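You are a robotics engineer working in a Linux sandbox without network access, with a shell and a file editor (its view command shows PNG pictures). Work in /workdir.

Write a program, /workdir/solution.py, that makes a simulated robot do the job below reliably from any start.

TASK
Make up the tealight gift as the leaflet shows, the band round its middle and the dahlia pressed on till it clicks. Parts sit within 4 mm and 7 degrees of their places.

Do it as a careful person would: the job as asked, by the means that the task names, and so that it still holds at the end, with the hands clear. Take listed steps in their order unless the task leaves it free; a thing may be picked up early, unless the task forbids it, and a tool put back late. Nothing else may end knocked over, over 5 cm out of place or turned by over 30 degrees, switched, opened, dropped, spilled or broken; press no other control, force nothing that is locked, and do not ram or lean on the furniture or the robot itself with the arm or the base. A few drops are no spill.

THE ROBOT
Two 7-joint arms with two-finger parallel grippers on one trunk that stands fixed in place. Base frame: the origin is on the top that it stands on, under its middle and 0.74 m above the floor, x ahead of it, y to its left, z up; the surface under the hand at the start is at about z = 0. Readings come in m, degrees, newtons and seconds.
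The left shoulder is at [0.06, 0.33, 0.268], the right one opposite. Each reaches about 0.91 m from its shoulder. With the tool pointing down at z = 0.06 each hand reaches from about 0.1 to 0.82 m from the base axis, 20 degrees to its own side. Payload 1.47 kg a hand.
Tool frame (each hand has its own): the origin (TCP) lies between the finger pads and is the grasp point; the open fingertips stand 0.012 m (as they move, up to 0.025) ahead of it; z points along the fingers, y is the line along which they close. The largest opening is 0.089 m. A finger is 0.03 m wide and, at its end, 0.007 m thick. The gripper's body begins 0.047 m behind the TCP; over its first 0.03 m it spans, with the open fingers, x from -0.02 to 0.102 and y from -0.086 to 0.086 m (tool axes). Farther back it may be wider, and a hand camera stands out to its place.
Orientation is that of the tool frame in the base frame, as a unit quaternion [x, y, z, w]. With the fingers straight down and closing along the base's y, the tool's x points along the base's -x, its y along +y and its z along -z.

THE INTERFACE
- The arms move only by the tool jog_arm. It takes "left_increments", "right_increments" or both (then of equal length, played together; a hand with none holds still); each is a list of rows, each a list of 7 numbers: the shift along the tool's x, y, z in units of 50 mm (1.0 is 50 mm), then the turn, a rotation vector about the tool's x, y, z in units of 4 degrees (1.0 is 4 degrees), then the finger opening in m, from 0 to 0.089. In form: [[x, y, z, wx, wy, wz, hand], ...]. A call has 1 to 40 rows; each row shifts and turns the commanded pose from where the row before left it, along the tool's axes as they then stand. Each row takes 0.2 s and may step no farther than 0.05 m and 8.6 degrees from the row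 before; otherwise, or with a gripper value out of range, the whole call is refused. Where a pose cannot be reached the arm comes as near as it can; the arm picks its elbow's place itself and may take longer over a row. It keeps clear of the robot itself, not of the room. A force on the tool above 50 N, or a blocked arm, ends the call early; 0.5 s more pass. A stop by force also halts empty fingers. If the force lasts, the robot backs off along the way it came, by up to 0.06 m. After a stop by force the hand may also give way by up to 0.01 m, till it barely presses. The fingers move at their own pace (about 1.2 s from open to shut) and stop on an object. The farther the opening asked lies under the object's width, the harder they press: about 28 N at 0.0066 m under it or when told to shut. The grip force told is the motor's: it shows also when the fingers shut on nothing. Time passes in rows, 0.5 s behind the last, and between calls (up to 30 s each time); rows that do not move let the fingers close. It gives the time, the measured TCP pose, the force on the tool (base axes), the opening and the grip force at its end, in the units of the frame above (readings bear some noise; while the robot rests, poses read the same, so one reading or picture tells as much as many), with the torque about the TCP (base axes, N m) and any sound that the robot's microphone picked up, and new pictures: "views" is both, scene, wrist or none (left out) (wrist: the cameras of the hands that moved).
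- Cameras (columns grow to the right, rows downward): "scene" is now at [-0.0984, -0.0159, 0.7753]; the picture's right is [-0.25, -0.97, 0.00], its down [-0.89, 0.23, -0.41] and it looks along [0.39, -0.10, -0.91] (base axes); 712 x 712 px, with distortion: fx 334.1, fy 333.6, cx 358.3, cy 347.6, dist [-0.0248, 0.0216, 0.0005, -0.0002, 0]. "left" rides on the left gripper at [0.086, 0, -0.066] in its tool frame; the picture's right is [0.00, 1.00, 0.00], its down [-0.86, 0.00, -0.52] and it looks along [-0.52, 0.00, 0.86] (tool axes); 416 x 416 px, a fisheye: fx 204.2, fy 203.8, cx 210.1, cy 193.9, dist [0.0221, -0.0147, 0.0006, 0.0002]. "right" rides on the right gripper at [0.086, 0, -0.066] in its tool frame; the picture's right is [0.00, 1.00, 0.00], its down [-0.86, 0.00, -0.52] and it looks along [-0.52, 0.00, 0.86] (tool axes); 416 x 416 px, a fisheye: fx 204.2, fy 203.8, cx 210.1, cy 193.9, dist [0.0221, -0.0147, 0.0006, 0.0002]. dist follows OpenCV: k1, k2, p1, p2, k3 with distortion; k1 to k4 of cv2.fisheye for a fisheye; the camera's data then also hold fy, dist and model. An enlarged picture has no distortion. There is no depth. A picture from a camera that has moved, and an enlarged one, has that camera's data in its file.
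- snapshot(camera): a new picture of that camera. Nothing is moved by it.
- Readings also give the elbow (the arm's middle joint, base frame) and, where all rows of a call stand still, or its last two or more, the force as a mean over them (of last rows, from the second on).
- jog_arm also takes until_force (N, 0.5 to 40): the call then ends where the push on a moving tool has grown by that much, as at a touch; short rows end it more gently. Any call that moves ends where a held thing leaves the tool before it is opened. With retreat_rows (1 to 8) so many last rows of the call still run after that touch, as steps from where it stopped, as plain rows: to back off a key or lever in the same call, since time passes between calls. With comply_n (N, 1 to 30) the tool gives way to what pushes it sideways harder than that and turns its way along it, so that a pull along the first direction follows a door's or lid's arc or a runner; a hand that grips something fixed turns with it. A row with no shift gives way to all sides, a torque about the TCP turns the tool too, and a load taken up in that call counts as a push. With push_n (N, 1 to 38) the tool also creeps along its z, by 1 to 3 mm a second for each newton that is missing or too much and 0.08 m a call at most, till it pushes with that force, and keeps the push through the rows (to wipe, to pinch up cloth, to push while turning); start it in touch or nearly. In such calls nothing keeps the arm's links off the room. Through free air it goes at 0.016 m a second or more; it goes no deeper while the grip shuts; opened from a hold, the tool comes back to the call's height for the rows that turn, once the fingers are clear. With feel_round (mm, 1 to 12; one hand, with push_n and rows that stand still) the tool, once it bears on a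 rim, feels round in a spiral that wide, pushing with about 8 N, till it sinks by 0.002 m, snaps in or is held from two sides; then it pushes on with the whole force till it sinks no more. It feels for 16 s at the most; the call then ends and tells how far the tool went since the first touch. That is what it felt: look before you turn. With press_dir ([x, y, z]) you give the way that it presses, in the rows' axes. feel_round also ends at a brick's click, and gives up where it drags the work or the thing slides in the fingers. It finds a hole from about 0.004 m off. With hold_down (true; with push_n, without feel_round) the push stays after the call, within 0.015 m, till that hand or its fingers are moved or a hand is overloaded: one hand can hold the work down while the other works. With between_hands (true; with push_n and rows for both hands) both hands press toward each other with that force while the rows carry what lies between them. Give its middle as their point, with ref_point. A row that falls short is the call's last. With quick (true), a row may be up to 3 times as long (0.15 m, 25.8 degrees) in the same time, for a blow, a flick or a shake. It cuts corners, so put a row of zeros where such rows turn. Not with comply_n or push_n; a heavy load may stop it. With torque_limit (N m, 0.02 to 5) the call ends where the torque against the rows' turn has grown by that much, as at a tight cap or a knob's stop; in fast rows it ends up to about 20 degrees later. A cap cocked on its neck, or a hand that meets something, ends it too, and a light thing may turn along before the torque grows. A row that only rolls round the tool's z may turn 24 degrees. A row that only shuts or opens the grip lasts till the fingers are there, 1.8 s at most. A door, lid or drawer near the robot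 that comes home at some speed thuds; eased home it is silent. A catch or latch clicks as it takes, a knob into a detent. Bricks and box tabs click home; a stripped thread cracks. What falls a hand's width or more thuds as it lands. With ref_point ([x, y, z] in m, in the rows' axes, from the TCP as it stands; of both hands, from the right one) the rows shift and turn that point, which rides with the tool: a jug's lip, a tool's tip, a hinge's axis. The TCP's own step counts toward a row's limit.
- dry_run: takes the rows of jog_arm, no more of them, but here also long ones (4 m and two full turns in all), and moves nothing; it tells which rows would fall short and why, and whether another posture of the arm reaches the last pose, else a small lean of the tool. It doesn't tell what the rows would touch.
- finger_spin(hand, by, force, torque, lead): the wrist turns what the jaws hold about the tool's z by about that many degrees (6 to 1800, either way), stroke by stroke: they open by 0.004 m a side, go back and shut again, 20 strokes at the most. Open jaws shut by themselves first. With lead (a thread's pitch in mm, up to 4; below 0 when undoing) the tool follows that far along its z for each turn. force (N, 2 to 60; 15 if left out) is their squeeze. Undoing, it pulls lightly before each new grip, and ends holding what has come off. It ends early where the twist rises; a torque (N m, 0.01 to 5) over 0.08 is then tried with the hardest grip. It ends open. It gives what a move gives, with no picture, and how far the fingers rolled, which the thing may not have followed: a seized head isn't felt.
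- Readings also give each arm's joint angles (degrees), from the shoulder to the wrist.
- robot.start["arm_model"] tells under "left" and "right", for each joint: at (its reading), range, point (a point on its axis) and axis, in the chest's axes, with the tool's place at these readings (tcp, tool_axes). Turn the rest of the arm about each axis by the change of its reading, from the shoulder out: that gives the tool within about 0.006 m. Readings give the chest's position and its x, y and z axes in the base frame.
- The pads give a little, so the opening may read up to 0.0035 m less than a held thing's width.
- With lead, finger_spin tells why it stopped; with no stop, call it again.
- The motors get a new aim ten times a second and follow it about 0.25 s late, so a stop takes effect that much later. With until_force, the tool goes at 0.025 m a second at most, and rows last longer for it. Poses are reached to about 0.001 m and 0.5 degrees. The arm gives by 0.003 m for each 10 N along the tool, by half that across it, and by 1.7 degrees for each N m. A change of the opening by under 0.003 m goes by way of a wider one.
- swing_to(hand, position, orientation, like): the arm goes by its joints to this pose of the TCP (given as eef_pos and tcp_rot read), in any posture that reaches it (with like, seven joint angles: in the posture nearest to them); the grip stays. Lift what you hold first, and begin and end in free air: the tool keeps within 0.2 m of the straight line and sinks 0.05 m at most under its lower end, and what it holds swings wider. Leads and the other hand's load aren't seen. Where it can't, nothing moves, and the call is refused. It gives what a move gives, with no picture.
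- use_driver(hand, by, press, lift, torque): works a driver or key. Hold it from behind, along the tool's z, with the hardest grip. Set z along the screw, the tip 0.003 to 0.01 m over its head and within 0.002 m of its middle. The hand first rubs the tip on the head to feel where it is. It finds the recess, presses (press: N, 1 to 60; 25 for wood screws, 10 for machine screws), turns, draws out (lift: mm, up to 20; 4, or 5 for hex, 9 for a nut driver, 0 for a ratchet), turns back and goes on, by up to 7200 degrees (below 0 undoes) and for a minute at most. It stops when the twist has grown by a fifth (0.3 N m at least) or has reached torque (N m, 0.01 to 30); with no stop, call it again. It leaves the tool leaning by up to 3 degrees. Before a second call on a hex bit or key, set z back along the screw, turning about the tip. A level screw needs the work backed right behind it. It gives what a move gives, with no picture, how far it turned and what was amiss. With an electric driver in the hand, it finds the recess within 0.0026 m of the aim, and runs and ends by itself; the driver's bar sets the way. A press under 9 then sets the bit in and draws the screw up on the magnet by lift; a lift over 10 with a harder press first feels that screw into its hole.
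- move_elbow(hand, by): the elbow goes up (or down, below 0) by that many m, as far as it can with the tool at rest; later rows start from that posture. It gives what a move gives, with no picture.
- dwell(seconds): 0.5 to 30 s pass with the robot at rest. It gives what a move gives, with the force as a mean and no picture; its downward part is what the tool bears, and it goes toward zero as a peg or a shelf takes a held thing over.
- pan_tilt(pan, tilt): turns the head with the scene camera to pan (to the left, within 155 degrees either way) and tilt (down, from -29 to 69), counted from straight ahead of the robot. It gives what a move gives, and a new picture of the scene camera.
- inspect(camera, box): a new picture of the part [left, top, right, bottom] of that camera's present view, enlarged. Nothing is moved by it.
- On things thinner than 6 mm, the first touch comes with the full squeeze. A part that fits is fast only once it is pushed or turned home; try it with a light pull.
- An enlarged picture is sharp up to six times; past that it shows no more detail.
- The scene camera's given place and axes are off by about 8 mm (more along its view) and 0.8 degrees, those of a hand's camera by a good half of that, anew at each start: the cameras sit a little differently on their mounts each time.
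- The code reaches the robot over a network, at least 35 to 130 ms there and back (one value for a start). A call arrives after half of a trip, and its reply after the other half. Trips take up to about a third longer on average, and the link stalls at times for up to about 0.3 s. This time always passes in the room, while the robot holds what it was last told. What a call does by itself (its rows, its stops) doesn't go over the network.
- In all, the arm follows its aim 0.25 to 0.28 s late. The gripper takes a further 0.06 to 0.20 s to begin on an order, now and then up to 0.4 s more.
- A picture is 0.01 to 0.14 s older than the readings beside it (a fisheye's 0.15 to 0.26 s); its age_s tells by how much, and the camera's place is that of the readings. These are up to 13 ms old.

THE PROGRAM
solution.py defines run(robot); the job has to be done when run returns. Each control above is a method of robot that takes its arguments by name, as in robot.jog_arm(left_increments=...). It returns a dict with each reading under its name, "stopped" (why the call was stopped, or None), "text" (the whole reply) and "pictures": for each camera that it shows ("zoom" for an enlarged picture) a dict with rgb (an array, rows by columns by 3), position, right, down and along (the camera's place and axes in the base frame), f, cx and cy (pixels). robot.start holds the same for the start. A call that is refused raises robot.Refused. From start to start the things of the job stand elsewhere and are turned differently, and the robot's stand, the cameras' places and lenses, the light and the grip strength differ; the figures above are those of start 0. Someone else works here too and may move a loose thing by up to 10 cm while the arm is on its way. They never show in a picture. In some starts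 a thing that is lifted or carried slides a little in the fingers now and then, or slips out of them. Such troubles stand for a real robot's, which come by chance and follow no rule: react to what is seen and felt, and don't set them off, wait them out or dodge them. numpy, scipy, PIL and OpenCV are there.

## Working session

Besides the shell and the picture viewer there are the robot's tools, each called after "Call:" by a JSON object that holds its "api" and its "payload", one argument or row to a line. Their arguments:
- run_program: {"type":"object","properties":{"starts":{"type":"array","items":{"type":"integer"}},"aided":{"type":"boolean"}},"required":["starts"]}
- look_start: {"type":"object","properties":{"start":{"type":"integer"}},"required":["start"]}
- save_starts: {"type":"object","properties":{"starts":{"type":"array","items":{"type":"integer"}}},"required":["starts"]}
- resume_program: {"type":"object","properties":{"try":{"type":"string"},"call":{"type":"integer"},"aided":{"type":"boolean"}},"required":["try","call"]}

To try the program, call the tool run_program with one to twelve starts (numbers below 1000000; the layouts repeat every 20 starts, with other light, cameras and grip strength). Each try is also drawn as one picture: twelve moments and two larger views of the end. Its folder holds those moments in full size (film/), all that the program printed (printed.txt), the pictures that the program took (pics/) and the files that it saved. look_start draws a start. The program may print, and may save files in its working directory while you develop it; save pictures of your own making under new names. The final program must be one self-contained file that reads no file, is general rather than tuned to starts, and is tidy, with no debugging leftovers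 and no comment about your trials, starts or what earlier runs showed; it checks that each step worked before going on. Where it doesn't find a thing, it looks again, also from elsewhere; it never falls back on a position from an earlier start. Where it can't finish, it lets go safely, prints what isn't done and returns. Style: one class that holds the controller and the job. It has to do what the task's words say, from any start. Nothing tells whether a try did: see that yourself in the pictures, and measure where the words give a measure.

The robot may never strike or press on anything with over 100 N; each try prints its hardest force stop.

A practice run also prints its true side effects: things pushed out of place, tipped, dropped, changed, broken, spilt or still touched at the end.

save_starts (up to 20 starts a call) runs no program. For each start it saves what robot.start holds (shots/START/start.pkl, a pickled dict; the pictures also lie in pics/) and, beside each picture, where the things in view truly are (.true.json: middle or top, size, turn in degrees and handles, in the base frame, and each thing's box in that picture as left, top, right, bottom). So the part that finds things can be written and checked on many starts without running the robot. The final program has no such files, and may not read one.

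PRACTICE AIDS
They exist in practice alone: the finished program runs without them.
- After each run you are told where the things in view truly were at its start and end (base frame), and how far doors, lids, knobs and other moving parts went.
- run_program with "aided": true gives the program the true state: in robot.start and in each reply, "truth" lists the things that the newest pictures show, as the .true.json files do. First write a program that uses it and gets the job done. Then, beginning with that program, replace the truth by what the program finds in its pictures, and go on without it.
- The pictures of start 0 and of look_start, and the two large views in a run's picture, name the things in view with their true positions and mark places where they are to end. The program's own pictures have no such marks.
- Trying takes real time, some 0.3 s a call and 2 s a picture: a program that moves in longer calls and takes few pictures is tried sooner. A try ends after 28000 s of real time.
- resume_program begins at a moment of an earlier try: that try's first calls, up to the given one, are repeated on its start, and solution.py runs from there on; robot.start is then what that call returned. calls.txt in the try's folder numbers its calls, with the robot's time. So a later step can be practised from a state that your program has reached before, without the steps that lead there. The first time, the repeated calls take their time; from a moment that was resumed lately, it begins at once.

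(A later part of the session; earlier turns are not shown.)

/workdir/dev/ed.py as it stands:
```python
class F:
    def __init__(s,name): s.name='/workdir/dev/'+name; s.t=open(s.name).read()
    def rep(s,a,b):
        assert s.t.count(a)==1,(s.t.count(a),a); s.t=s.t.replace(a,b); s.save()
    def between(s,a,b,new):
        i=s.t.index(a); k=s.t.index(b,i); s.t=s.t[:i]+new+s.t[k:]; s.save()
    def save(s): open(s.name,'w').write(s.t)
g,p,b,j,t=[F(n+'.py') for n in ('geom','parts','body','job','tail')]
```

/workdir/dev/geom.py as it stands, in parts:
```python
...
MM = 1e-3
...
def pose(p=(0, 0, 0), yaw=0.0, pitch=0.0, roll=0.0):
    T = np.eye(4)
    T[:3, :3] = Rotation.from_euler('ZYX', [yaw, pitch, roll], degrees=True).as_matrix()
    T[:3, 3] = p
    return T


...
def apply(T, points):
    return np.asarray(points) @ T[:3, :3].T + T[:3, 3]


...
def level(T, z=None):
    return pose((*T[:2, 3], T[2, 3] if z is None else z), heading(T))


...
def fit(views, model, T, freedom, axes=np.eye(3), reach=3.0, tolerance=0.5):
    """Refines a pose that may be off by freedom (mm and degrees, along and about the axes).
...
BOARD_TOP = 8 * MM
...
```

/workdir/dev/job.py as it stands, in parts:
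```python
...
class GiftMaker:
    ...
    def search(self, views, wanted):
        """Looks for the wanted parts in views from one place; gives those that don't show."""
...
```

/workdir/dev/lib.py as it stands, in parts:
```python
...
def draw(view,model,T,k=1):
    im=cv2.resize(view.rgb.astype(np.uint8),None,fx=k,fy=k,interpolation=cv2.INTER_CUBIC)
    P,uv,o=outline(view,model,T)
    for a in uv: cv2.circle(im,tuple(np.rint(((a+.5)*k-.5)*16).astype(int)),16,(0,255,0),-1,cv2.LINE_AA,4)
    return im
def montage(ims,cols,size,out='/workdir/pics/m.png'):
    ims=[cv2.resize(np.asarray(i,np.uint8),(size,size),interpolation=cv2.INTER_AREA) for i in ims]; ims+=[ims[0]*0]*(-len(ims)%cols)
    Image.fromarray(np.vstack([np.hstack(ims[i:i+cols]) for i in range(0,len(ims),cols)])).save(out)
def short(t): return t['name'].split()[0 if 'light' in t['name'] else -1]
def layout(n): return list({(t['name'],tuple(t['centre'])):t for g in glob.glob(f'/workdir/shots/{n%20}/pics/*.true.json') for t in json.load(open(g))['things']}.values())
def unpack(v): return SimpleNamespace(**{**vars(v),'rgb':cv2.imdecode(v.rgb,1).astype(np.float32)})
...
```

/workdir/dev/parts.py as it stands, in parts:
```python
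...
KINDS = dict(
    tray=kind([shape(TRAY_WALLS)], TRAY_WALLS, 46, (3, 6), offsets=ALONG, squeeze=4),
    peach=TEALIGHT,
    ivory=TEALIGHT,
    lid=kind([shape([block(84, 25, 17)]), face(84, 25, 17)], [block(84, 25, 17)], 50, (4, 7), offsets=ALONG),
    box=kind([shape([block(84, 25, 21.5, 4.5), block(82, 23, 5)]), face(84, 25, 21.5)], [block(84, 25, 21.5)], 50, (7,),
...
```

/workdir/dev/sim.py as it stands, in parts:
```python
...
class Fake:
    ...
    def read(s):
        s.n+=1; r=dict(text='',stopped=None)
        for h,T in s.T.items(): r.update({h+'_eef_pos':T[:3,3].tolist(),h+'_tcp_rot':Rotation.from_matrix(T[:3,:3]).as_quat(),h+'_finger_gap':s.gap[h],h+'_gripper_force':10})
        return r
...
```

Call:
{"api": "run_program", "payload": {
  "starts": [112,113,114,115,116,117,118,119,124,128,137,142]
}}

```text
start 112: the program ran to its end; ended at 537 s after 445 calls; force stops 0; side effects: none; picture: runs/041_start112/film.png
truly, at the start (base frame, m): slim card tray middle [0.212, -0.148, 0.018], turned 16.0 degrees; peach tealight middle [0.208, 0.059, 0.017], turned 105.0 degrees; ivory tealight middle [0.446, 0.062, 0.017], turned -93.0 degrees; ivory tealight middle [0.308, -0.019, 0.017], turned -22.0 degrees; peach tealight middle [0.293, 0.044, 0.017], turned 85.0 degrees; slim flowered lid middle [0.452, -0.353, 0.016], turned 89.0 degrees; ribbon band middle [0.223, -0.046, 0.023], turned -26.0 degrees; paper dahlia middle [0.359, -0.197, 0.016], turned -83.0 degrees; black project board middle [0.35, -0.101, 0.004], turned -89.0 degrees; leaflet middle [0.634, -0.1, 0.133], turned -90.0 degrees
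truly, at the end (base frame, m): slim card tray middle [0.371, 0.124, 0.02], turned 91.0 degrees; peach tealight middle [0.373, 0.064, 0.02], turned 105.0 degrees; ivory tealight middle [0.37, 0.144, 0.02], turned -92.0 degrees; ivory tealight middle [0.371, 0.103, 0.02], turned -21.0 degrees; peach tealight middle [0.37, 0.184, 0.02], turned 85.0 degrees; slim flowered lid middle [0.371, 0.124, 0.023], turned 91.0 degrees; ribbon band middle [0.37, 0.124, 0.023], turned -89.0 degrees; paper dahlia middle [0.37, 0.124, 0.042], turned -89.0 degrees
Trouble with the band: the band slipped out of the fingers.
The gift is made up.

start 113: the program ran to its end; ended at 617 s after 461 calls; force stops 0; side effects: none; picture: runs/041_start113/film.png
truly, at the start (base frame, m): slim card tray middle [0.291, 0.148, 0.018], turned 143.0 degrees; peach tealight middle [0.357, -0.144, 0.017], turned -2.0 degrees; ivory tealight middle [0.357, 0.295, 0.017], turned 107.0 degrees; ivory tealight middle [0.436, -0.056, 0.017], turned 81.0 degrees; peach tealight middle [0.463, 0.197, 0.017], turned -68.0 degrees; slim flowered lid middle [0.197, -0.142, 0.016], turned 92.0 degrees; ribbon band middle [0.423, -0.304, 0.023], turned -145.0 degrees; paper dahlia middle [0.392, -0.213, 0.016], turned -105.0 degrees; black project board middle [0.359, -0.028, 0.004], turned -90.0 degrees; leaflet middle [0.634, -0.05, 0.133], turned -90.0 degrees
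truly, at the end (base frame, m): slim card tray middle [0.33, 0.001, 0.02], turned 90.0 degrees; peach tealight middle [0.33, -0.059, 0.02], turned -2.0 degrees; ivory tealight middle [0.33, -0.019, 0.02], turned 106.0 degrees; ivory tealight middle [0.329, 0.021, 0.02], turned 169.0 degrees; peach tealight middle [0.33, 0.061, 0.02], turned -68.0 degrees; slim flowered lid middle [0.33, 0.002, 0.023], turned 90.0 degrees; ribbon band middle [0.329, 0.002, 0.023], turned 90.0 degrees; paper dahlia middle [0.329, 0.002, 0.042], turned -120.0 degrees
Trouble with the ivory tealights: the ivory slipped out of the fingers.
Trouble with the lid: the lid slipped out of the fingers.
Trouble with the band: the right hand fell short of its goal.
The gift is made up.

start 114: the program ran to its end; ended at 480 s after 392 calls; force stops 0; side effects: none; picture: runs/041_start114/film.png
truly, at the start (base frame, m): slim card tray middle [0.307, -0.173, 0.018], turned -114.0 degrees; peach tealight middle [0.345, 0.051, 0.017], turned -85.0 degrees; ivory tealight middle [0.368, 0.263, 0.017], turned 33.0 degrees; ivory tealight middle [0.233, -0.027, 0.017], turned 172.0 degrees; peach tealight middle [0.318, 0.199, 0.017], turned -157.0 degrees; slim flowered lid middle [0.438, -0.123, 0.016], turned -94.0 degrees; ribbon band middle [0.438, -0.347, 0.023], turned 94.0 degrees; paper dahlia middle [0.311, -0.352, 0.016], turned 120.0 degrees; leaflet middle [0.624, -0.114, 0.133], turned -88.0 degrees; black project board middle [0.346, -0.078, 0.004], turned -90.0 degrees
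truly, at the end (base frame, m): slim card tray middle [0.329, -0.099, 0.02], turned -92.0 degrees; peach tealight middle [0.328, -0.159, 0.02], turned -98.0 degrees; ivory tealight middle [0.33, -0.078, 0.02], turned 31.0 degrees; ivory tealight middle [0.328, -0.119, 0.02], turned 169.0 degrees; peach tealight middle [0.33, -0.039, 0.02], turned -160.0 degrees; slim flowered lid middle [0.329, -0.099, 0.023], turned -92.0 degrees; ribbon band middle [0.33, -0.096, 0.023], turned 90.0 degrees; paper dahlia middle [0.33, -0.096, 0.042], turned 120.0 degrees
Trouble with the peach tealights: the fingers missed the peach.
The gift is made up.

start 115: the program ran to its end; ended at 548 s after 433 calls; force stops 0; side effects: none; picture: runs/041_start115/film.png
truly, at the start (base frame, m): slim card tray middle [0.229, -0.258, 0.018], turned -51.0 degrees; peach tealight middle [0.34, 0.067, 0.017], turned 139.0 degrees; ivory tealight middle [0.367, 0.173, 0.017], turned -38.0 degrees; ivory tealight middle [0.288, 0.354, 0.017], turned -126.0 degrees; peach tealight middle [0.203, 0.138, 0.017], turned -180.0 degrees; slim flowered lid middle [0.379, -0.043, 0.016], turned 12.0 degrees; ribbon band middle [0.212, -0.058, 0.023], turned 29.0 degrees; paper dahlia middle [0.387, -0.315, 0.016], turned -38.0 degrees; black project board middle [0.361, 0.0, 0.004], turned -90.0 degrees; leaflet middle [0.634, 0.0, 0.133], turned -90.0 degrees
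truly, at the end (base frame, m): slim card tray middle [0.328, -0.084, 0.02], turned -90.0 degrees; peach tealight middle [0.328, -0.024, 0.02], turned 109.0 degrees; ivory tealight middle [0.328, -0.063, 0.02], turned -38.0 degrees; ivory tealight middle [0.328, -0.104, 0.02], turned -125.0 degrees; peach tealight middle [0.329, -0.144, 0.02], turned -179.0 degrees; slim flowered lid middle [0.328, -0.084, 0.023], turned 90.0 degrees; ribbon band middle [0.328, -0.084, 0.023], turned 90.0 degrees; paper dahlia middle [0.328, -0.084, 0.042], turned -60.0 degrees
Trouble with the peach tealights: the fingers missed the peach.
The gift is made up.

start 116: the program ran to its end; ended at 487 s after 371 calls; force stops 0; side effects: none; picture: runs/041_start116/film.png
truly, at the start (base frame, m): slim card tray middle [0.371, -0.272, 0.018], turned -88.0 degrees; peach tealight middle [0.424, 0.1, 0.017], turned 3.0 degrees; ivory tealight middle [0.151, 0.19, 0.017], turned 101.0 degrees; ivory tealight middle [0.34, 0.112, 0.017], turned 3.0 degrees; peach tealight middle [0.218, 0.205, 0.017], turned 162.0 degrees; slim flowered lid middle [0.298, 0.0, 0.016], turned -130.0 degrees; ribbon band middle [0.263, -0.347, 0.023], turned 90.0 degrees; paper dahlia middle [0.145, -0.131, 0.016], turned 162.0 degrees; leaflet middle [0.576, -0.08, 0.133], turned -90.0 degrees; black project board middle [0.296, -0.063, 0.004], turned -90.0 degrees
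truly, at the end (base frame, m): slim card tray middle [0.371, -0.118, 0.02], turned -89.0 degrees; peach tealight middle [0.372, -0.177, 0.02], turned 3.0 degrees; ivory tealight middle [0.371, -0.097, 0.02], turned 102.0 degrees; ivory tealight middle [0.372, -0.137, 0.02], turned 4.0 degrees; peach tealight middle [0.37, -0.059, 0.02], turned 147.0 degrees; slim flowered lid middle [0.371, -0.118, 0.023], turned -89.0 degrees; ribbon band middle [0.372, -0.118, 0.023], turned 90.0 degrees; paper dahlia middle [0.372, -0.118, 0.042], turned 150.0 degrees
The gift is made up.

start 117: the program ran to its end; ended at 626 s after 489 calls; force stops 0; side effects: none; picture: runs/041_start117/film.png
truly, at the start (base frame, m): slim card tray middle [0.24, -0.198, 0.018], turned -113.0 degrees; peach tealight middle [0.385, 0.34, 0.017], turned 167.0 degrees; ivory tealight middle [0.207, -0.02, 0.017], turned -22.0 degrees; ivory tealight middle [0.318, 0.085, 0.017], turned 113.0 degrees; peach tealight middle [0.473, 0.135, 0.017], turned -52.0 degrees; slim flowered lid middle [0.452, -0.031, 0.016], turned 127.0 degrees; ribbon band middle [0.168, 0.089, 0.013], turned 165.0 degrees; paper dahlia middle [0.351, -0.217, 0.016], turned 16.0 degrees; leaflet middle [0.634, 0.0, 0.133], turned -90.0 degrees; black project board middle [0.361, 0.0, 0.004], turned -90.0 degrees
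truly, at the end (base frame, m): slim card tray middle [0.299, -0.062, 0.02], turned -90.0 degrees; peach tealight middle [0.299, -0.122, 0.02], turned 168.0 degrees; ivory tealight middle [0.299, -0.043, 0.02], turned -21.0 degrees; ivory tealight middle [0.299, -0.083, 0.02], turned 113.0 degrees; peach tealight middle [0.298, -0.002, 0.02], turned -53.0 degrees; slim flowered lid middle [0.299, -0.062, 0.023], turned 90.0 degrees; ribbon band middle [0.298, -0.062, 0.023], turned 90.0 degrees; paper dahlia middle [0.298, -0.062, 0.042], turned 30.0 degrees
Trouble with the lid: the fingers met something beside the lid.
The gift is made up.

start 118: the program ran to its end; ended at 619 s after 459 calls; force stops 0; side effects: none; picture: runs/041_start118/film.png
truly, at the start (base frame, m): slim card tray middle [0.193, -0.28, 0.018], turned 101.0 degrees; peach tealight middle [0.193, 0.091, 0.017], turned -40.0 degrees; ivory tealight middle [0.237, 0.249, 0.017], turned -37.0 degrees; ivory tealight middle [0.433, 0.098, 0.017], turned -150.0 degrees; peach tealight middle [0.441, 0.193, 0.017], turned -12.0 degrees; slim flowered lid middle [0.219, -0.059, 0.016], turned -87.0 degrees; ribbon band middle [0.272, -0.297, 0.023], turned -153.0 degrees; paper dahlia middle [0.399, -0.058, 0.016], turned 104.0 degrees; leaflet middle [0.634, -0.1, 0.133], turned -90.0 degrees; black project board middle [0.347, -0.05, 0.004], turned -90.0 degrees
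truly, at the end (base frame, m): slim card tray middle [0.315, 0.003, 0.02], turned 90.0 degrees; peach tealight middle [0.315, 0.062, 0.02], turned -32.0 degrees; ivory tealight middle [0.316, -0.017, 0.02], turned -32.0 degrees; ivory tealight middle [0.316, 0.022, 0.02], turned -148.0 degrees; peach tealight middle [0.315, -0.056, 0.02], turned -12.0 degrees; slim flowered lid middle [0.315, 0.003, 0.023], turned -90.0 degrees; ribbon band middle [0.316, 0.003, 0.023], turned -90.0 degrees; paper dahlia middle [0.316, 0.003, 0.042], turned 90.0 degrees
Trouble with the peach tealights: the peach slipped out of the fingers.
Trouble with the ivory tealights: the ivory slipped out of the fingers.
Trouble with the ivory tealights: the fingers missed the ivory.
The gift is made up.

start 119: the program ran to its end; ended at 537 s after 422 calls; force stops 0; side effects: none; picture: runs/041_start119/film.png
truly, at the start (base frame, m): slim card tray middle [0.225, -0.036, 0.018], turned 111.0 degrees; peach tealight middle [0.404, 0.141, 0.017], turned 80.0 degrees; ivory tealight middle [0.171, 0.288, 0.017], turned 153.0 degrees; ivory tealight middle [0.385, 0.076, 0.017], turned -146.0 degrees; peach tealight middle [0.317, -0.077, 0.017], turned -166.0 degrees; slim flowered lid middle [0.406, -0.078, 0.016], turned 100.0 degrees; ribbon band middle [0.315, -0.2, 0.023], turned -18.0 degrees; paper dahlia middle [0.191, -0.186, 0.016], turned 18.0 degrees; leaflet middle [0.584, -0.05, 0.133], turned -90.0 degrees; black project board middle [0.306, -0.049, 0.004], turned -90.0 degrees
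truly, at the end (base frame, m): slim card tray middle [0.3, 0.06, 0.02], turned 90.0 degrees; peach tealight middle [0.299, 0.119, 0.02], turned 80.0 degrees; ivory tealight middle [0.3, 0.08, 0.02], turned 159.0 degrees; ivory tealight middle [0.3, 0.04, 0.02], turned -146.0 degrees; peach tealight middle [0.3, -0.001, 0.02], turned -167.0 degrees; slim flowered lid middle [0.3, 0.06, 0.023], turned 90.0 degrees; ribbon band middle [0.299, 0.06, 0.023], turned -90.0 degrees; paper dahlia middle [0.299, 0.06, 0.042], turned 30.0 degrees
Trouble with the ivory tealights: the fingers missed the ivory.
The gift is made up.

start 124: the program ran to its end; ended at 556 s after 412 calls; force stops 0; side effects: none; picture: runs/041_start124/film.png
truly, at the start (base frame, m): slim card tray middle [0.301, -0.118, 0.018], turned -61.0 degrees; peach tealight middle [0.259, 0.256, 0.017], turned 45.0 degrees; ivory tealight middle [0.196, -0.008, 0.015], turned 38.0 degrees; ivory tealight middle [0.214, 0.122, 0.017], turned 17.0 degrees; peach tealight middle [0.385, 0.19, 0.017], turned 145.0 degrees; slim flowered lid middle [0.351, 0.049, 0.016], turned 36.0 degrees; ribbon band middle [0.492, -0.221, 0.023], turned 45.0 degrees; paper dahlia middle [0.19, -0.201, 0.011], turned 122.0 degrees; black project board middle [0.361, -0.1, 0.004], turned -90.0 degrees; leaflet middle [0.634, -0.1, 0.133], turned -90.0 degrees
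truly, at the end (base frame, m): slim card tray middle [0.372, -0.117, 0.02], turned -92.0 degrees; peach tealight middle [0.373, -0.057, 0.02], turned 43.0 degrees; ivory tealight middle [0.371, -0.137, 0.02], turned 33.0 degrees; ivory tealight middle [0.372, -0.097, 0.02], turned 13.0 degrees; peach tealight middle [0.37, -0.177, 0.02], turned 143.0 degrees; slim flowered lid middle [0.372, -0.118, 0.023], turned 88.0 degrees; ribbon band middle [0.372, -0.117, 0.023], turned 90.0 degrees; paper dahlia middle [0.372, -0.117, 0.042], turned 150.0 degrees
The gift is made up.

start 128: the program ran to its end; ended at 505 s after 373 calls; force stops 0; side effects: none; picture: runs/041_start128/film.png
truly, at the start (base frame, m): slim card tray middle [0.406, -0.077, 0.018], turned 95.0 degrees; peach tealight middle [0.218, 0.142, 0.017], turned 82.0 degrees; ivory tealight middle [0.206, 0.338, 0.017], turned 6.0 degrees; ivory tealight middle [0.198, 0.051, 0.016], turned 94.0 degrees; peach tealight middle [0.195, 0.268, 0.015], turned -156.0 degrees; slim flowered lid middle [0.431, 0.279, 0.016], turned 89.0 degrees; ribbon band middle [0.446, -0.222, 0.023], turned 102.0 degrees; paper dahlia middle [0.266, -0.085, 0.016], turned -110.0 degrees; leaflet middle [0.634, 0.05, 0.133], turned -90.0 degrees; black project board middle [0.361, 0.05, 0.004], turned -90.0 degrees
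truly, at the end (base frame, m): slim card tray middle [0.37, -0.001, 0.02], turned 90.0 degrees; peach tealight middle [0.37, -0.061, 0.02], turned 82.0 degrees; ivory tealight middle [0.369, 0.02, 0.02], turned 51.0 degrees; ivory tealight middle [0.37, -0.021, 0.02], turned 79.0 degrees; peach tealight middle [0.37, 0.059, 0.02], turned -157.0 degrees; slim flowered lid middle [0.37, -0.001, 0.023], turned 90.0 degrees; ribbon band middle [0.37, -0.001, 0.023], turned 90.0 degrees; paper dahlia middle [0.37, -0.001, 0.042], turned -121.0 degrees
The gift is made up.

start 137: the program ran to its end; ended at 531 s after 429 calls; force stops 0; side effects: none; picture: runs/041_start137/film.png
truly, at the start (base frame, m): slim card tray middle [0.24, -0.198, 0.018], turned -113.0 degrees; peach tealight middle [0.385, 0.34, 0.017], turned 167.0 degrees; ivory tealight middle [0.207, -0.02, 0.017], turned -22.0 degrees; ivory tealight middle [0.318, 0.085, 0.017], turned 113.0 degrees; peach tealight middle [0.473, 0.135, 0.017], turned -52.0 degrees; slim flowered lid middle [0.452, -0.031, 0.016], turned 127.0 degrees; ribbon band middle [0.168, 0.089, 0.013], turned 165.0 degrees; paper dahlia middle [0.351, -0.217, 0.016], turned 16.0 degrees; leaflet middle [0.634, 0.0, 0.133], turned -90.0 degrees; black project board middle [0.361, 0.0, 0.004], turned -90.0 degrees
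truly, at the end (base frame, m): slim card tray middle [0.299, -0.058, 0.02], turned -90.0 degrees; peach tealight middle [0.299, -0.117, 0.02], turned 162.0 degrees; ivory tealight middle [0.3, -0.039, 0.02], turned -22.0 degrees; ivory tealight middle [0.3, -0.079, 0.02], turned 113.0 degrees; peach tealight middle [0.299, 0.002, 0.02], turned -54.0 degrees; slim flowered lid middle [0.299, -0.058, 0.023], turned 90.0 degrees; ribbon band middle [0.3, -0.058, 0.023], turned 90.0 degrees; paper dahlia middle [0.3, -0.058, 0.042], turned 30.0 degrees
Trouble with the peach tealights: the fingers missed the peach.
The gift is made up.

start 142: the program ran to its end; ended at 562 s after 388 calls; force stops 0; side effects: none; picture: runs/041_start142/film.png
truly, at the start (base frame, m): slim card tray middle [0.193, -0.016, 0.018], turned -59.0 degrees; peach tealight middle [0.454, 0.141, 0.017], turned 72.0 degrees; ivory tealight middle [0.458, 0.065, 0.017], turned 171.0 degrees; ivory tealight middle [0.399, -0.154, 0.017], turned 165.0 degrees; peach tealight middle [0.244, 0.169, 0.017], turned -100.0 degrees; slim flowered lid middle [0.42, -0.332, 0.016], turned -46.0 degrees; ribbon band middle [0.303, -0.225, 0.023], turned -147.0 degrees; paper dahlia middle [0.224, -0.272, 0.016], turned 132.0 degrees; leaflet middle [0.634, -0.1, 0.133], turned -90.0 degrees; black project board middle [0.355, -0.086, 0.004], turned -90.0 degrees
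truly, at the end (base frame, m): slim card tray middle [0.328, 0.001, 0.02], turned -90.0 degrees; peach tealight middle [0.328, -0.06, 0.02], turned 71.0 degrees; ivory tealight middle [0.327, 0.021, 0.02], turned 170.0 degrees; ivory tealight middle [0.327, -0.019, 0.02], turned 165.0 degrees; peach tealight middle [0.328, 0.061, 0.02], turned -100.0 degrees; slim flowered lid middle [0.328, 0.001, 0.023], turned 90.0 degrees; ribbon band middle [0.328, 0.0, 0.023], turned -89.0 degrees; paper dahlia middle [0.328, 0.0, 0.042], turned 120.0 degrees
Trouble with the tray: the tray is not where it was.
The gift is made up.
```

```bash
cd /workdir; sed -n '/held box/,$p' runs/041_start114/log.txt | cut -c1-140; echo; grep -B5 -A3 "fell short" runs/041_start113/log.txt | cut -c1-220; echo;  grep -B5 -A8 "met something" runs/041_start117/log.txt | cut -c1-160; grep -B4 -A10 "TROUBLE" runs/041_start142/log.txt | cut -c1-140; cat dev/t_centre.py
```

```text
[306 363s]  held box gap 50.1 16.7N
[307 370s]  plan band 0 0.0s l c38 o73 lean16 off-4 j7 79
[311 375s]   look band [ 0.9  0.1 -0. ] 1.0
[312 375s]   look box [-0.4  0.5  0.3] 0.95
[317 382s]  held band gap 54.9 13.7N
[335 411s]   look box [-0.2 -0.8 -0.3] 0.69
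[339 415s]   look box [ 1.3  0.5 -0. ] 0.71
[342 418s]   look box [ 0.1 -0.5 -0. ] 0.74
[346 423s] STEP the band
[346 423s]  plan box 0 0.0s r c19 o68 lean0 off-50 j7 -43
[356 437s]   pose box 2 [329.  -98.7   9.5] y87.8 t0.0 0.88 moved 1.0
[356 437s]   look band [-0.1 -0.1 -0.2] 0.99
[356 437s] STEP the dahlia
[356 437s]  plan dahlia 12 0.1s r c34 o58 lean10 off-1 j7 25 -> [329.3 -96.6  33.8] y164.7 t0.0
[364 448s]   pose dahlia 2 [ 311.2 -351.7    8. ] y14.6 t0.0 0.87 moved 3.6
[364 448s]  plan dahlia 12 0.1s r c23 o58 lean10 off-1 j7 40 -> [329.3 -96.6  33.8] y134.7 t0.0
[367 450s]   look dahlia [ 0.2 -0.   0. ] 0.88
[372 457s]  held dahlia gap 39.7 12.8N
[376 463s]   grip dahlia [ 0.3 -0.   0.7  0.  -1.7 -0. ] 0.63
[377 463s]   look band [-1.3  0.2 -0. ] 0.99
[386 470s]    ! jog_arm ['heard: snap'] 1.4 [array([-22, -36,  -1, 111,   0, 104, -22]), array([ 18,  -2,  20, 150,  17,  34,  70])]
[386 472s]  lowered True [ 0.9 -0.3 -0.   0.1 -0.1 -0.2] z63.3
[390 476s]   look dahlia [-0.8  0.8 -0.2] 0.69
[390 476s] STEP None

[328 405s]   pose band 2 [ 422.6 -304.3    8. ] y34.6 t0.0 0.95 moved 1.4
[328 405s]  plan band 2 0.2s r c134 o73 lean35 off7 j7 -31 -> [326.4 426.9  -0. ] y-89.8 t0.0
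[331 408s]   look band [ 0.1 -0.1  0.1] 1.0
[337 415s]  held band gap 54.8 9.8N
[339 417s]    ! jog_arm ['right hand out of reach, approached as far as the arm can: row 22 (row 22: joint 1 at its end (1 is at the shoulder); short by 0.012 m and 1.0 degrees)'] 1.3 [array([-22, -36,   0, 111,   0, 104
[339 422s] TROUBLE in move_together the right hand fell short of its goal
[344 432s]  lowered True [ 0.2  0.3  0.   0.1  0.2 -0.3] z44.6
[352 440s]   found box [328.   4.   8.] y90.0 t0.0 0.52
[352 440s]   found dahlia [ 394. -214.    8.] y0.0 t0.0 0.67

[242 290s] STEP the lid
[242 290s]  plan lid 2 0.2s l c15 o68 lean0 off-0 j7 -11 -> [301.1 -61.2  12.5] y89.9 t0.0
[250 301s]   pose lid 2 [452.1 -30.9   8. ] y127.4 t0.0 0.94 moved 2.3
[250 301s]  plan lid 2 0.1s l c10 o68 lean0 off-0 j7 -10 -> [301.1 -61.2  12.5] y89.9 t0.0
[253 304s]   look lid [-0.  -0.2  0. ] 0.96
[258 311s] TROUBLE in grasp the fingers met something beside the lid
[265 316s]   found lid [430.  58.   8.] y130.0 t0.0 0.61
[265 316s]   found tray [304. -60.   8.] y92.0 t0.0 0.56
[265 316s]   found dahlia [ 354. -220.    8.] y0.0 t0.0 0.6
[265 316s]   found band [172.  88.   8.] y164.0 t0.0 0.58
[265 316s] missing [] 2.1s
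[265 316s] STEP the lid
[265 316s]  plan lid 2 0.1s r c26 o68 lean0 off-0 j7 -84 -> [301.1 -61.2  12.5] y-90.1 t0.0
[272 329s]   pose lid 2 [431.   55.9   8. ] y130.5 t0.0 0.9 moved 2.3
[89 147s] STEP the tray
[89 147s]  plan tray 2 0.1s r c0 o64 lean0 off-0 j7 -39 -> [328.   0.   8.] y-89.9 t0.0
[95 151s]   pose tray 2 [327.6   1.3   8. ] y-90.0 t0.0 0.55 moved 0.6
[98 155s]   pose tray 3 [327.6   1.3   8. ] y-90.0 t0.0 0.33 moved 0.6
[98 155s] TROUBLE in locate the tray is not where it was
[104 182s]   found lid [ 422. -332.    8.] y132.0 t0.0 0.57
[104 182s]   found tray [310. -56.   8.] y90.0 t0.0 0.75
[104 182s]   found dahlia [ 226. -274.    8.] y0.0 t0.0 0.62
[104 182s]   found band [ 306. -226.    8.] y32.0 t0.0 0.9
[104 182s]   found peach [246. 168.   8.] y0.0 t0.0 0.8
[104 182s]   found peach [454. 140.   8.] y0.0 t0.0 0.78
[104 182s]   found ivory [ 400. -154.    8.] y0.0 t0.0 0.83
[104 182s]   found ivory [458.  64.   8.] y0.0 t0.0 0.79
[104 182s] missing [] 2.5s
[104 182s] STEP the tray
exec(open('/workdir/dev/lib.py').read())
for f in sorted(glob.glob(f'/workdir/runs/{sys.argv[1]}_*/log.pkl')):
    L=[l for l in pickle.load(open(f,'rb')) if l['tag'] in('look','pose')]
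    for a,b in zip(L,L[1:]):
        if a['tag']=='pose' and a['model']=='box' and b['model']=='band' and a['n']==b['n']:
            print(f.split('/')[3],'band-box',((b['T']-a['T'])[:2,3]*1e3).round(1),'box',(a['T'][:3,3]*1e3).round(1),round(a['q'],2),round(b['q'],2))
```

```bash
cd /workdir; python3 dev/t_centre.py 040; python3 dev/t_centre.py 041; awk '$1>=317 && $1<=345' runs/041_start114/trace.txt | cut -c1-110
```

```text
040_start100 band-box [-0.7  0.6] box [328.4   0.7   9.5] 0.89 0.97
040_start101 band-box [ 0.4 -1.4] box [299.7   2.    9.5] 0.92 0.99
040_start102 band-box [0.6 0. ] box [327.    3.6   9.5] 0.88 0.99
040_start103 band-box [ 0.4 -2.1] box [301.8  34.5   9.5] 0.88 0.98
040_start104 band-box [0.3 0.7] box [ 371.7 -116.2    9.5] 0.88 0.99
040_start105 band-box [ 0.6 -0.1] box [300.1  40.5   9.5] 0.87 0.97
040_start106 band-box [-0.1 -0.9] box [ 313.9 -120.3    9.5] 0.92 0.97
040_start107 band-box [ 0.4 -1.3] box [313.8  -1.8   9.5] 0.9 0.98
040_start108 band-box [0.1 0.9] box [371.   -1.6   9.5] 0.91 0.97
040_start109 band-box [-0.4 -1.3] box [327.5   0.9   9.5] 0.85 0.99
040_start110 band-box [0.4 0.7] box [329.3 -39.8   9.5] 0.84 0.99
040_start111 band-box [-0.6  3.4] box [328.3  -4.1   9.5] 0.85 0.99
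040_start111 band-box [-0.2 -1.2] box [328.9   0.3   9.5] 0.84 0.99
041_start112 band-box [-0.6 -0.5] box [370.6 124.1   9.5] 0.84 0.99
041_start113 band-box [-0.7 -1. ] box [329.5   1.    9.5] 0.87 0.99
041_start114 band-box [0.3 2.2] box [329.  -98.7   9.5] 0.88 0.99
041_start115 band-box [-0.7  0.8] box [328.4 -83.2   9.5] 0.94 0.98
041_start116 band-box [0.3 0.2] box [ 371.2 -117.6    9.5] 0.85 0.99
041_start117 band-box [-0.6  0.4] box [299.6 -61.7   9.5] 0.89 0.98
041_start118 band-box [0.7 0.2] box [314.8   2.1   9.5] 0.89 0.98
041_start119 band-box [-0.6  0.3] box [300.8  59.4   9.5] 0.85 0.99
041_start124 band-box [0.3 0.3] box [ 371.7 -117.8    9.5] 0.94 0.99
041_start128 band-box [0.7 0.8] box [369.7  -1.2   9.5] 0.9 0.96
041_start137 band-box [ 0.4 -0.6] box [299.3 -57.9   9.5] 0.9 0.99
041_start142 band-box [ 0.6 -1.5] box [328.1   0.2   9.5] 0.86 0.99
317 jog_arm l 1 [327.9 378.7  30.8] [-90.5 -16.   -0. ] F [0.2, 0.3, 0.0] g 54.9 13.7 [ -1  -8 -17 164  26  31
318 jog_arm l 2 [329.8 378.6  35.7] [-90.  -16.1   0. ] F [-0.1, 0.0, 0.1] g 54.9 13.8 [ -1  -9 -17 164  24  3
319 jog_arm l 1 [328.6 369.7  36.4] [-90.  -16.   -0.1] F [0.1, 0.2, -0.5] g 54.9 14.0 [ -1 -10 -16 164  25  3
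320 jog_arm l 1 [328.6 369.9  36.2] [-90.  -16.1   0. ] F [0.1, 0.3, 1.0] g 54.4 14.0 [ -1 -10 -16 164  25  32
321 jog_arm l 1 [329.9 369.   37.6] [-90.  -15.9   0. ] F [0.5, -0.1, 0.5] g 54.4 13.6 [ -1 -10 -16 164  25  3
322 jog_arm l 1 [328.6 368.8  36.2] [-90.  -16.1  -0.2] F [-0.2, 0.0, -0.4] g 54.4 13.7 [ -1 -10 -16 165  25  
323 jog_arm l 1 [328.9 368.8  36.4] [-90.  -16.1   0. ] F [0.5, -0.7, 0.4] g 54.4 13.2 [ -1 -10 -16 164  25  3
324 jog_arm l 1 [328.8 368.8  36.3] [-90.  -16.1   0. ] F [0.1, 0.5, 0.8] g 54.4 14.1 [ -1 -10 -16 164  25  32
325 jog_arm l 1 [329.1 370.   36.3] [-90.  -16.1   0. ] F [0.4, 0.4, 0.3] g 54.4 13.6 [ -1 -10 -16 164  25  32
326 jog_arm l 1 [328.8 370.   37.5] [-90.  -16.1   0. ] F [-0.6, -0.2, 0.3] g 54.4 13.3 [ -1 -10 -16 164  25  
327 jog_arm l 9 [329.5 358.4  35.8] [-90.  -16.1   0. ] F [0.4, 0.6, 0.9] g 54.4 13.9 [  1 -10 -15 165  26  31
328 jog_arm l 8 [329.1 338.2  37.4] [-90.  -16.1   0. ] F [-1.2, 0.4, -0.8] g 54.4 13.1 [  3 -11 -12 166  28  
329 jog_arm r 15 [329.1 263.5  40.6] [ 89.8 -15.6  -0.3] F [0.2, 0.3, 2.2] g 50.1 16.5 [ 75  41 -13  96  27  3
330 jog_arm l 4 [329.5 338.8  43.7] [-89.8 -15.9  -0.5] F [-0.3, 0.6, -2.5] g 54.4 13.7 [  2 -12 -12 166  25  
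330 jog_arm r 4 [329.4 263.8  46.8] [ 89.7 -15.9  -0.2] F [0.4, -0.1, 1.0] g 50.1 16.3 [ 75  40 -13  96  27  3
331 jog_arm l 40 [327.9 -57.2  42.1] [-90.  -15.8  -0.4] F [-3.7, 1.2, 1.5] g 54.4 14.1 [ 40  15  14 139  23  
331 jog_arm r 40 [ 326.3 -132.3   47. ] [ 89.4 -15.4  -0.3] F [3.0, -1.1, -2.7] g 50.1 16.7 [ 51  -7 -16 162  
332 jog_arm l 4 [329.  -98.2  41.5] [-89.9 -15.9  -0.8] F [-3.3, 2.1, 1.4] g 54.4 13.8 [ 45  20  12 132  19  1
332 jog_arm r 4 [ 327.5 -172.5   46. ] [ 89.3 -15.5  -0.1] F [3.0, -2.1, -2.6] g 50.1 16.9 [ 46 -10 -19 166  3
333 jog_arm l 6 [329.6 -97.8  39.1] [-90.  -15.8  -0.7] F [-1.0, 0.4, 0.8] g 54.4 13.7 [ 45  20  12 132  19  1
333 jog_arm r 6 [ 327.7 -172.    43.8] [ 89.2 -15.4  -0.2] F [0.6, -1.0, 0.3] g 50.1 16.7 [ 46 -10 -19 166  34
336 jog_arm l 1 [328.6 -96.3  39.1] [-90.  -15.8  -0.7] F [-2.5, -0.4, 1.2] g 54.4 13.7 [ 45  20  12 132  19  
337 jog_arm l 1 [329. -96.  39.] [-90.  -16.   -0.7] F [-2.0, -2.1, -0.4] g 54.4 13.5 [ 45  20  12 132  20  17
340 jog_arm l 1 [329.2 -93.7  39.2] [-90.  -15.9  -0.7] F [-1.8, -2.1, 0.2] g 54.4 13.9 [ 44  19  12 132  20  
343 jog_arm r 1 [ 326.9 -171.7   43.9] [ 89.7 -15.9  -0.2] F [-0.1, 0.3, -0.6] g 60.4 0.0 [ 47 -10 -20 166  34
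344 jog_arm r 4 [ 326.  -172.3  103.8] [ 89.6 -15.8  -0.3] F [-0.3, 0.1, -0.4] g 60.4 0.1 [ 36 -24 -13 165  17
345 jog_arm l 1 [329.8 -93.2  39.1] [-90.  -15.9  -0.7] F [-0.1, -0.2, 0.5] g 64.8 0.1 [ 44  19  12 132  20  1
```

```bash
cd /workdir; cat > dev/t_c2.py <<'EOF'
exec(open('/workdir/dev/lib.py').read())
R=[];ims=[]
for f in sorted(glob.glob(f'/workdir/runs/04[01]_*/log.pkl')):
    L=[l for l in pickle.load(open(f,'rb')) if l['tag'] in('look','pose')]
    for c,a,b in zip(L,L[1:],L[2:]):
        if a['tag']=='pose' and a['model']=='box' and b['model']=='band' and a['n']==b['n'] and c['model']=='box':
            v=unpack(c['views'][0]); box=c['T']
            fing=v.blockers[:4]
            w=SimpleNamespace(**{**vars(v),'blockers':fing})
            guess=level(box,BOARD_TOP+0.3*MM)
            out=[]
            for m,fr in ((KINDS['band'].outline,[3,1,0,0,0,1]),(KINDS['band'].outlines[1],[3,1,0,0,0,1]),(KINDS['band'].outlines[1],[3,1,2,0,2,1])):
                T,q=fit([w],m,guess,fr,guess[:3,:3]); out+=[(T-box)[1,3]*1e3,q]
            true=(b['T']-a['T'])[1,3]*1e3; R.append([true,*out]); print(f.split('/')[3],np.round(R[-1],2))
            if len(ims)<4: ims.append(draw(w,KINDS['band'].outlines[1],T))
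R=np.array(R); print(R[:,0].std(),[(R[:,0]-R[:,k]).std().round(2) for k in (1,3,5)]); montage(ims,2,600)
EOF
python3 dev/t_c2.py
```

```text
040_start100 [ 0.62 -0.25  0.06 -0.46  0.84  0.15  0.86]
040_start101 [-1.39 -0.97  0.18 -1.21  0.49 -0.49  0.46]
040_start102 [ 0.03 -0.41  0.33 -0.31  0.   -0.2   0.75]
040_start103 [-2.11 -0.62  0.29 -1.56  0.49 -0.57  0.44]
040_start104 [ 0.73 -1.19  0.07 -0.66  0.84 -0.08  0.83]
040_start105 [-0.08 -0.8   0.14 -0.    0.78  0.15  0.77]
040_start106 [-0.94  0.67  0.   -2.81  0.75 -1.04  0.79]
040_start107 [-1.27 -0.79  0.07  1.24  0.36  1.17  0.51]
040_start108 [0.94 0.44 0.27 0.36 0.   0.25 0.02]
040_start109 [-1.34 -0.88  0.19 -1.    0.77 -0.62  0.93]
040_start110 [ 0.72  2.66  0.06 -1.26  0.76 -0.59  0.83]
040_start111 [ 3.41 -0.31  0.   -0.1   0.68  0.53  0.79]
040_start111 [-1.23 -0.4   0.08 -1.65  0.82 -0.55  0.84]
041_start112 [-0.49 -0.62  0.1   2.81  0.08  1.09  0.5 ]
041_start113 [-0.96 -1.18  0.32 -0.96  0.05 -0.44  0.74]
041_start114 [ 2.15 -0.96  0.2  -0.69  0.75 -0.23  0.76]
041_start115 [ 0.79 -1.53  0.12  0.22  0.72  0.25  0.9 ]
041_start116 [ 0.23 -0.26  0.11 -0.4   0.93 -0.33  0.96]
041_start117 [ 0.42 -0.09  0.24  0.17  0.11 -0.23  0.95]
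041_start118 [ 0.2   0.23  0.19 -0.35  0.8  -0.26  0.82]
041_start119 [ 0.29 -0.73  0.2  -0.42  0.13  0.22  0.85]
041_start124 [ 0.34 -1.02  0.   -0.63  0.22  0.11  0.88]
041_start128 [0.78 0.57 0.11 0.75 0.79 0.25 0.79]
041_start137 [-0.62 -1.1   0.22 -0.28  0.35 -0.24  0.68]
041_start142 [-1.53 -1.1   0.06 -2.52  0.62  0.82  0.77]
1.2062131597329204 [np.float64(1.32), np.float64(1.38), np.float64(1.22)]
```

View /workdir/pics/m.png

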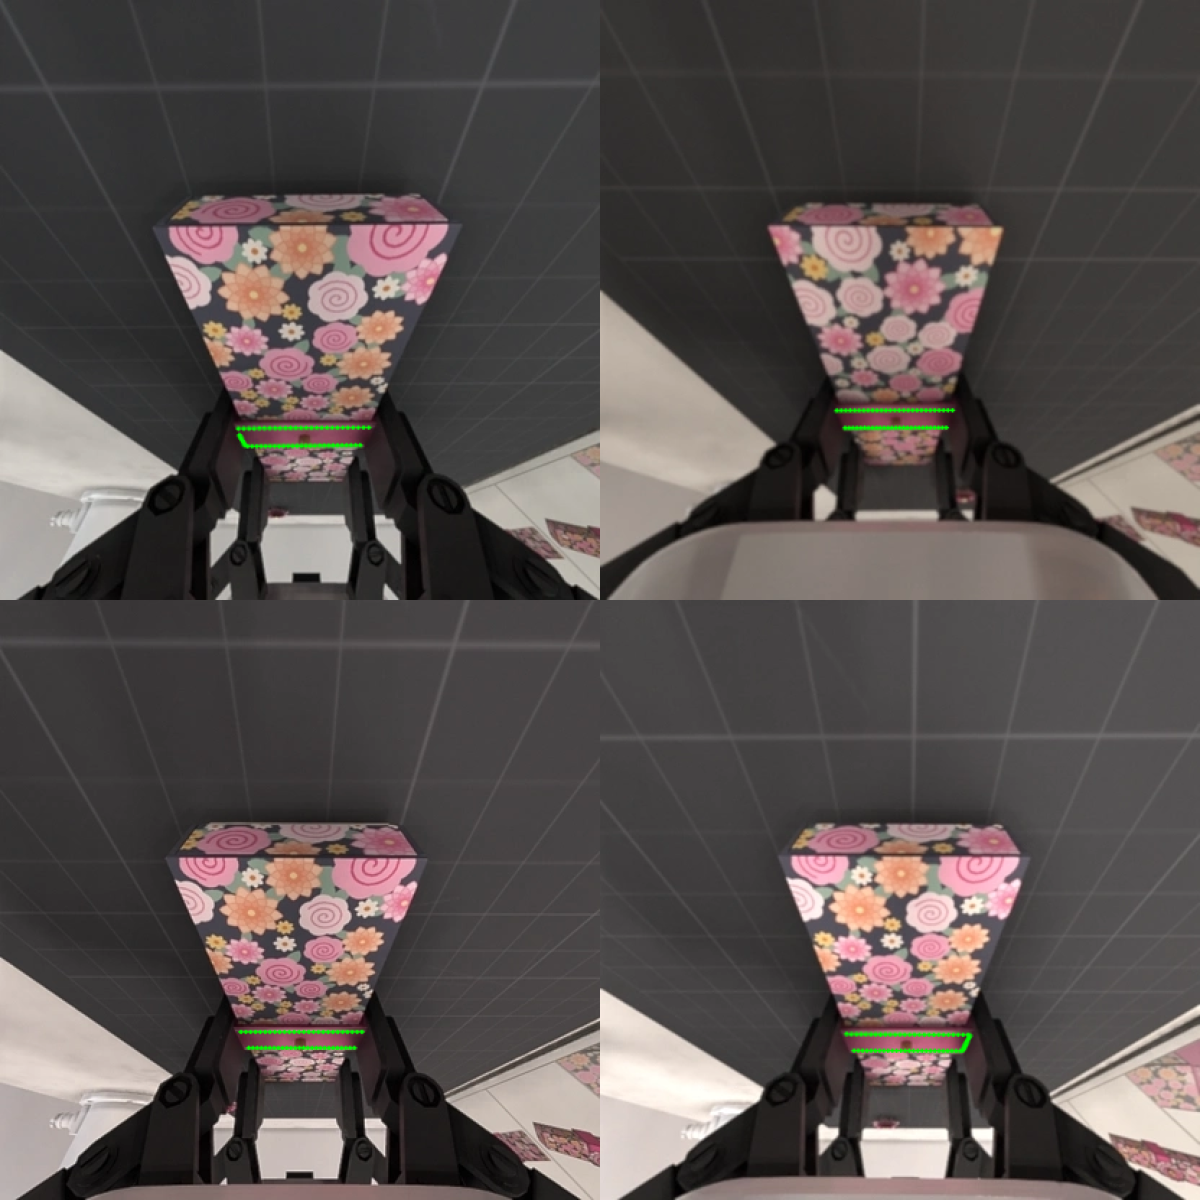

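```bash
cd /workdir; cat > dev/t_elbow.py <<'EOF'
exec(open('/workdir/dev/lib.py').read())
import re
S=pickle.load(open('/workdir/shots/0/start.pkl','rb')); AM=S['arm_model']
def links(h,q):
    J=AM[h]['joints'] if 'joints' in AM[h] else AM[h]
    M=np.eye(4); P=[]
    for j,a in zip(J,q):
        p=np.array(j['point']); P.append(apply(M,p))
        R=np.eye(4); R[:3,:3]=Rotation.from_rotvec(np.array(j['axis'])*np.radians(a-j['at'])).as_matrix()
        M=M@pose(p)@R@pose(-p)
    return np.array(P)+[0,0,0.2681]
if __name__=='__main__':
  for d in sorted(glob.glob(f'/workdir/runs/{sys.argv[1]}_*')):
    by=float(re.search(r'board \[ *\S+ +(\S+)',open(d+'/log.txt').read()).group(1)); worst={'l':[],'r':[]}
    for l in open(d+'/trace.txt'):
        w=l.split(); q=[float(x) for x in re.findall(r'\[(.*?)\]',l)[-1].split()]
        P=links({'l':'left','r':'right'}[w[2]],q)*1e3; worst[w[2]].append((P[3,1],P[3,2],abs(q[2]),int(w[0]),P[3:,1].min(),P[3,0]))
    r=np.array(worst['r']); l=np.array(worst['l']); k=r[:,4].argmin()
    print(d.split('/')[-1],'wall gap',round(r[k,4]-(by-630)),'at',int(r[k,3]),'min elbow z',round(r[:,1].min()),round(l[:,1].min()),'min x',round(r[:,5].min()),round(l[:,5].min()),'max j3',r[:,2].max(),l[:,2].max())
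EOF
python3 -c "
import pickle;S=pickle.load(open('/workdir/shots/0/start.pkl','rb'));print(str(S['arm_model']['right'])[:900])"; python3 dev/t_elbow.py '04[01]'
```

```text
{'at': [76.96, -30.69, -55.73, 126.42, -26.06, 73.78, -146.89], 'range': [[-175.0, 175.0], [-116.0, 118.0], [-175.0, 175.0], [-3.0, 181.0], [-175.0, 175.0], [-95.0, 178.0], [-175.0, 175.0]], 'point': [[0.06, -0.33, 0.0], [0.06, -0.33, 0.0], [0.0263, -0.4757, 0.252], [0.0743, -0.4607, 0.2671], [0.3846, -0.2989, 0.2383], [0.3846, -0.2989, 0.2383], [0.4482, -0.2573, 0.1413]], 'axis': [[0.0, 0.0, 1.0], [-0.9742, 0.2256, 0.0], [-0.1151, -0.4972, 0.86], [-0.3882, 0.8194, 0.4218], [0.8042, 0.5247, -0.2793], [-0.5465, 0.8375, 0.0], [0.0, 0.0, -1.0]], 'slides': [False, False, False, False, False, False, False], 'tcp': [0.4482, -0.2573, -0.0085], 'tool_axes': [[-1.0, -0.0003, 0.0], [-0.0003, 1.0, 0.0], [0.0, 0.0, -1.0]]}Traceback (most recent call last):
  File "/workdir/dev/t_elbow.py", line 17, in <module>
    P=links({'l':'left','r':'right'}[w[2]],q)*1e3; worst[w[2]].append((P[3,1],P[3,2],abs(q[2]),int(w[0]),P[3:,1].min(),P[3,0]))
      ~~~~~^^^^^^^^^^^^^^^^^^^^^^^^^^^^^^^^^^
  File "/workdir/dev/t_elbow.py", line 8, in links
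    p=np.array(j['point']); P.append(apply(M,p))
               ~^^^^^^^^^
TypeError: string indices must be integers, not 'str'
```

```bash
cd /workdir; python3 - <<'EOF'
exec(open('dev/ed.py').read())
f=F('t_elbow.py')
f.rep("J=AM[h]['joints'] if 'joints' in AM[h] else AM[h]","J=[dict(point=a,axis=b,at=c) for a,b,c in zip(AM[h]['point'],AM[h]['axis'],AM[h]['at'])]")
EOF
python3 dev/t_elbow.py '04[01]'; python3 - <<'EOF'
exec(open('/workdir/dev/lib.py').read())
for n in range(20):
    L=layout(n); print(n,[ (short(t),np.round(t['centre'][:2],3).tolist()) for t in L if short(t) in('board','leaflet')],end='; ')
EOF
```

```text
040_start100 wall gap 286 at 265 min elbow z 471 389 min x -145 -69 max j3 37.0 53.0
040_start101 wall gap 341 at 44 min elbow z 407 455 min x -65 -98 max j3 34.0 26.0
040_start102 wall gap 272 at 44 min elbow z 455 447 min x -61 -77 max j3 29.0 34.0
040_start103 wall gap 275 at 2 min elbow z 451 417 min x -74 -93 max j3 26.0 26.0
040_start104 wall gap 279 at 355 min elbow z 392 468 min x -61 -62 max j3 50.0 25.0
040_start105 wall gap 119 at 290 min elbow z 482 452 min x -79 -72 max j3 29.0 40.0
040_start106 wall gap 123 at 446 min elbow z 471 417 min x -138 -61 max j3 47.0 27.0
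040_start107 wall gap 264 at 400 min elbow z 452 369 min x -61 -69 max j3 26.0 36.0
040_start108 wall gap 114 at 348 min elbow z 407 426 min x -61 -61 max j3 32.0 26.0
040_start109 wall gap 231 at 401 min elbow z 426 455 min x -121 -73 max j3 26.0 35.0
040_start110 wall gap 257 at 223 min elbow z 443 425 min x -110 -83 max j3 32.0 52.0
040_start111 wall gap 228 at 44 min elbow z 412 496 min x -61 -78 max j3 41.0 56.0
041_start112 wall gap 309 at 283 min elbow z 463 515 min x -61 -61 max j3 26.0 43.0
041_start113 wall gap 39 at 343 min elbow z 311 490 min x -72 -90 max j3 93.0 42.0
041_start114 wall gap 170 at 264 min elbow z 403 464 min x -127 -75 max j3 26.0 33.0
041_start115 wall gap 105 at 340 min elbow z 496 403 min x -88 -90 max j3 80.0 51.0
041_start116 wall gap 254 at 44 min elbow z 434 425 min x -61 -61 max j3 26.0 27.0
041_start117 wall gap 100 at 394 min elbow z 399 413 min x -98 -62 max j3 42.0 36.0
041_start118 wall gap 238 at 44 min elbow z 443 417 min x -61 -103 max j3 26.0 35.0
041_start119 wall gap 242 at 44 min elbow z 438 485 min x -61 -111 max j3 26.0 66.0
041_start124 wall gap 280 at 361 min elbow z 387 468 min x -61 -62 max j3 48.0 26.0
041_start128 wall gap 115 at 299 min elbow z 385 430 min x -61 -62 max j3 28.0 26.0
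041_start137 wall gap 187 at 2 min elbow z 412 419 min x -61 -81 max j3 26.0 78.0
041_start142 wall gap 294 at 100 min elbow z 455 447 min x -61 -80 max j3 27.0 44.0
0 [('leaflet', [0.634, -0.1]), ('board', [0.361, -0.1])]; 1 [('board', [0.346, -0.133]), ('leaflet', [0.633, -0.121])]; 2 [('leaflet', [0.634, -0.1]), ('board', [0.355, -0.086])]; 3 [('leaflet', [0.585, -0.087]), ('board', [0.304, -0.064])]; 4 [('leaflet', [0.634, -0.1]), ('board', [0.361, -0.1])]; 5 [('leaflet', [0.632, 0.059]), ('board', [0.346, 0.064])]; 6 [('board', [0.353, 0.011]), ('leaflet', [0.634, 0.0])]; 7 [('leaflet', [0.634, -0.1]), ('board', [0.342, -0.067])]; 8 [('leaflet', [0.634, 0.05]), ('board', [0.361, 0.05])]; 9 [('board', [0.359, -0.031]), ('leaflet', [0.634, 0.0])]; 10 [('leaflet', [0.584, -0.05]), ('board', [0.311, -0.05])]; 11 [('leaflet', [0.584, -0.063]), ('board', [0.291, -0.034])]; 12 [('board', [0.35, -0.101]), ('leaflet', [0.634, -0.1])]; 13 [('board', [0.359, -0.028]), ('leaflet', [0.634, -0.05])]; 14 [('leaflet', [0.624, -0.114]), ('board', [0.346, -0.078])]; 15 [('leaflet', [0.634, 0.0]), ('board', [0.361, 0.0])]; 16 [('leaflet', [0.576, -0.08]), ('board', [0.296, -0.063])]; 17 [('leaflet', [0.634, 0.0]), ('board', [0.361, 0.0])]; 18 [('board', [0.347, -0.05]), ('leaflet', [0.634, -0.1])]; 19 [('leaflet', [0.584, -0.05]), ('board', [0.306, -0.049])]; 
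```

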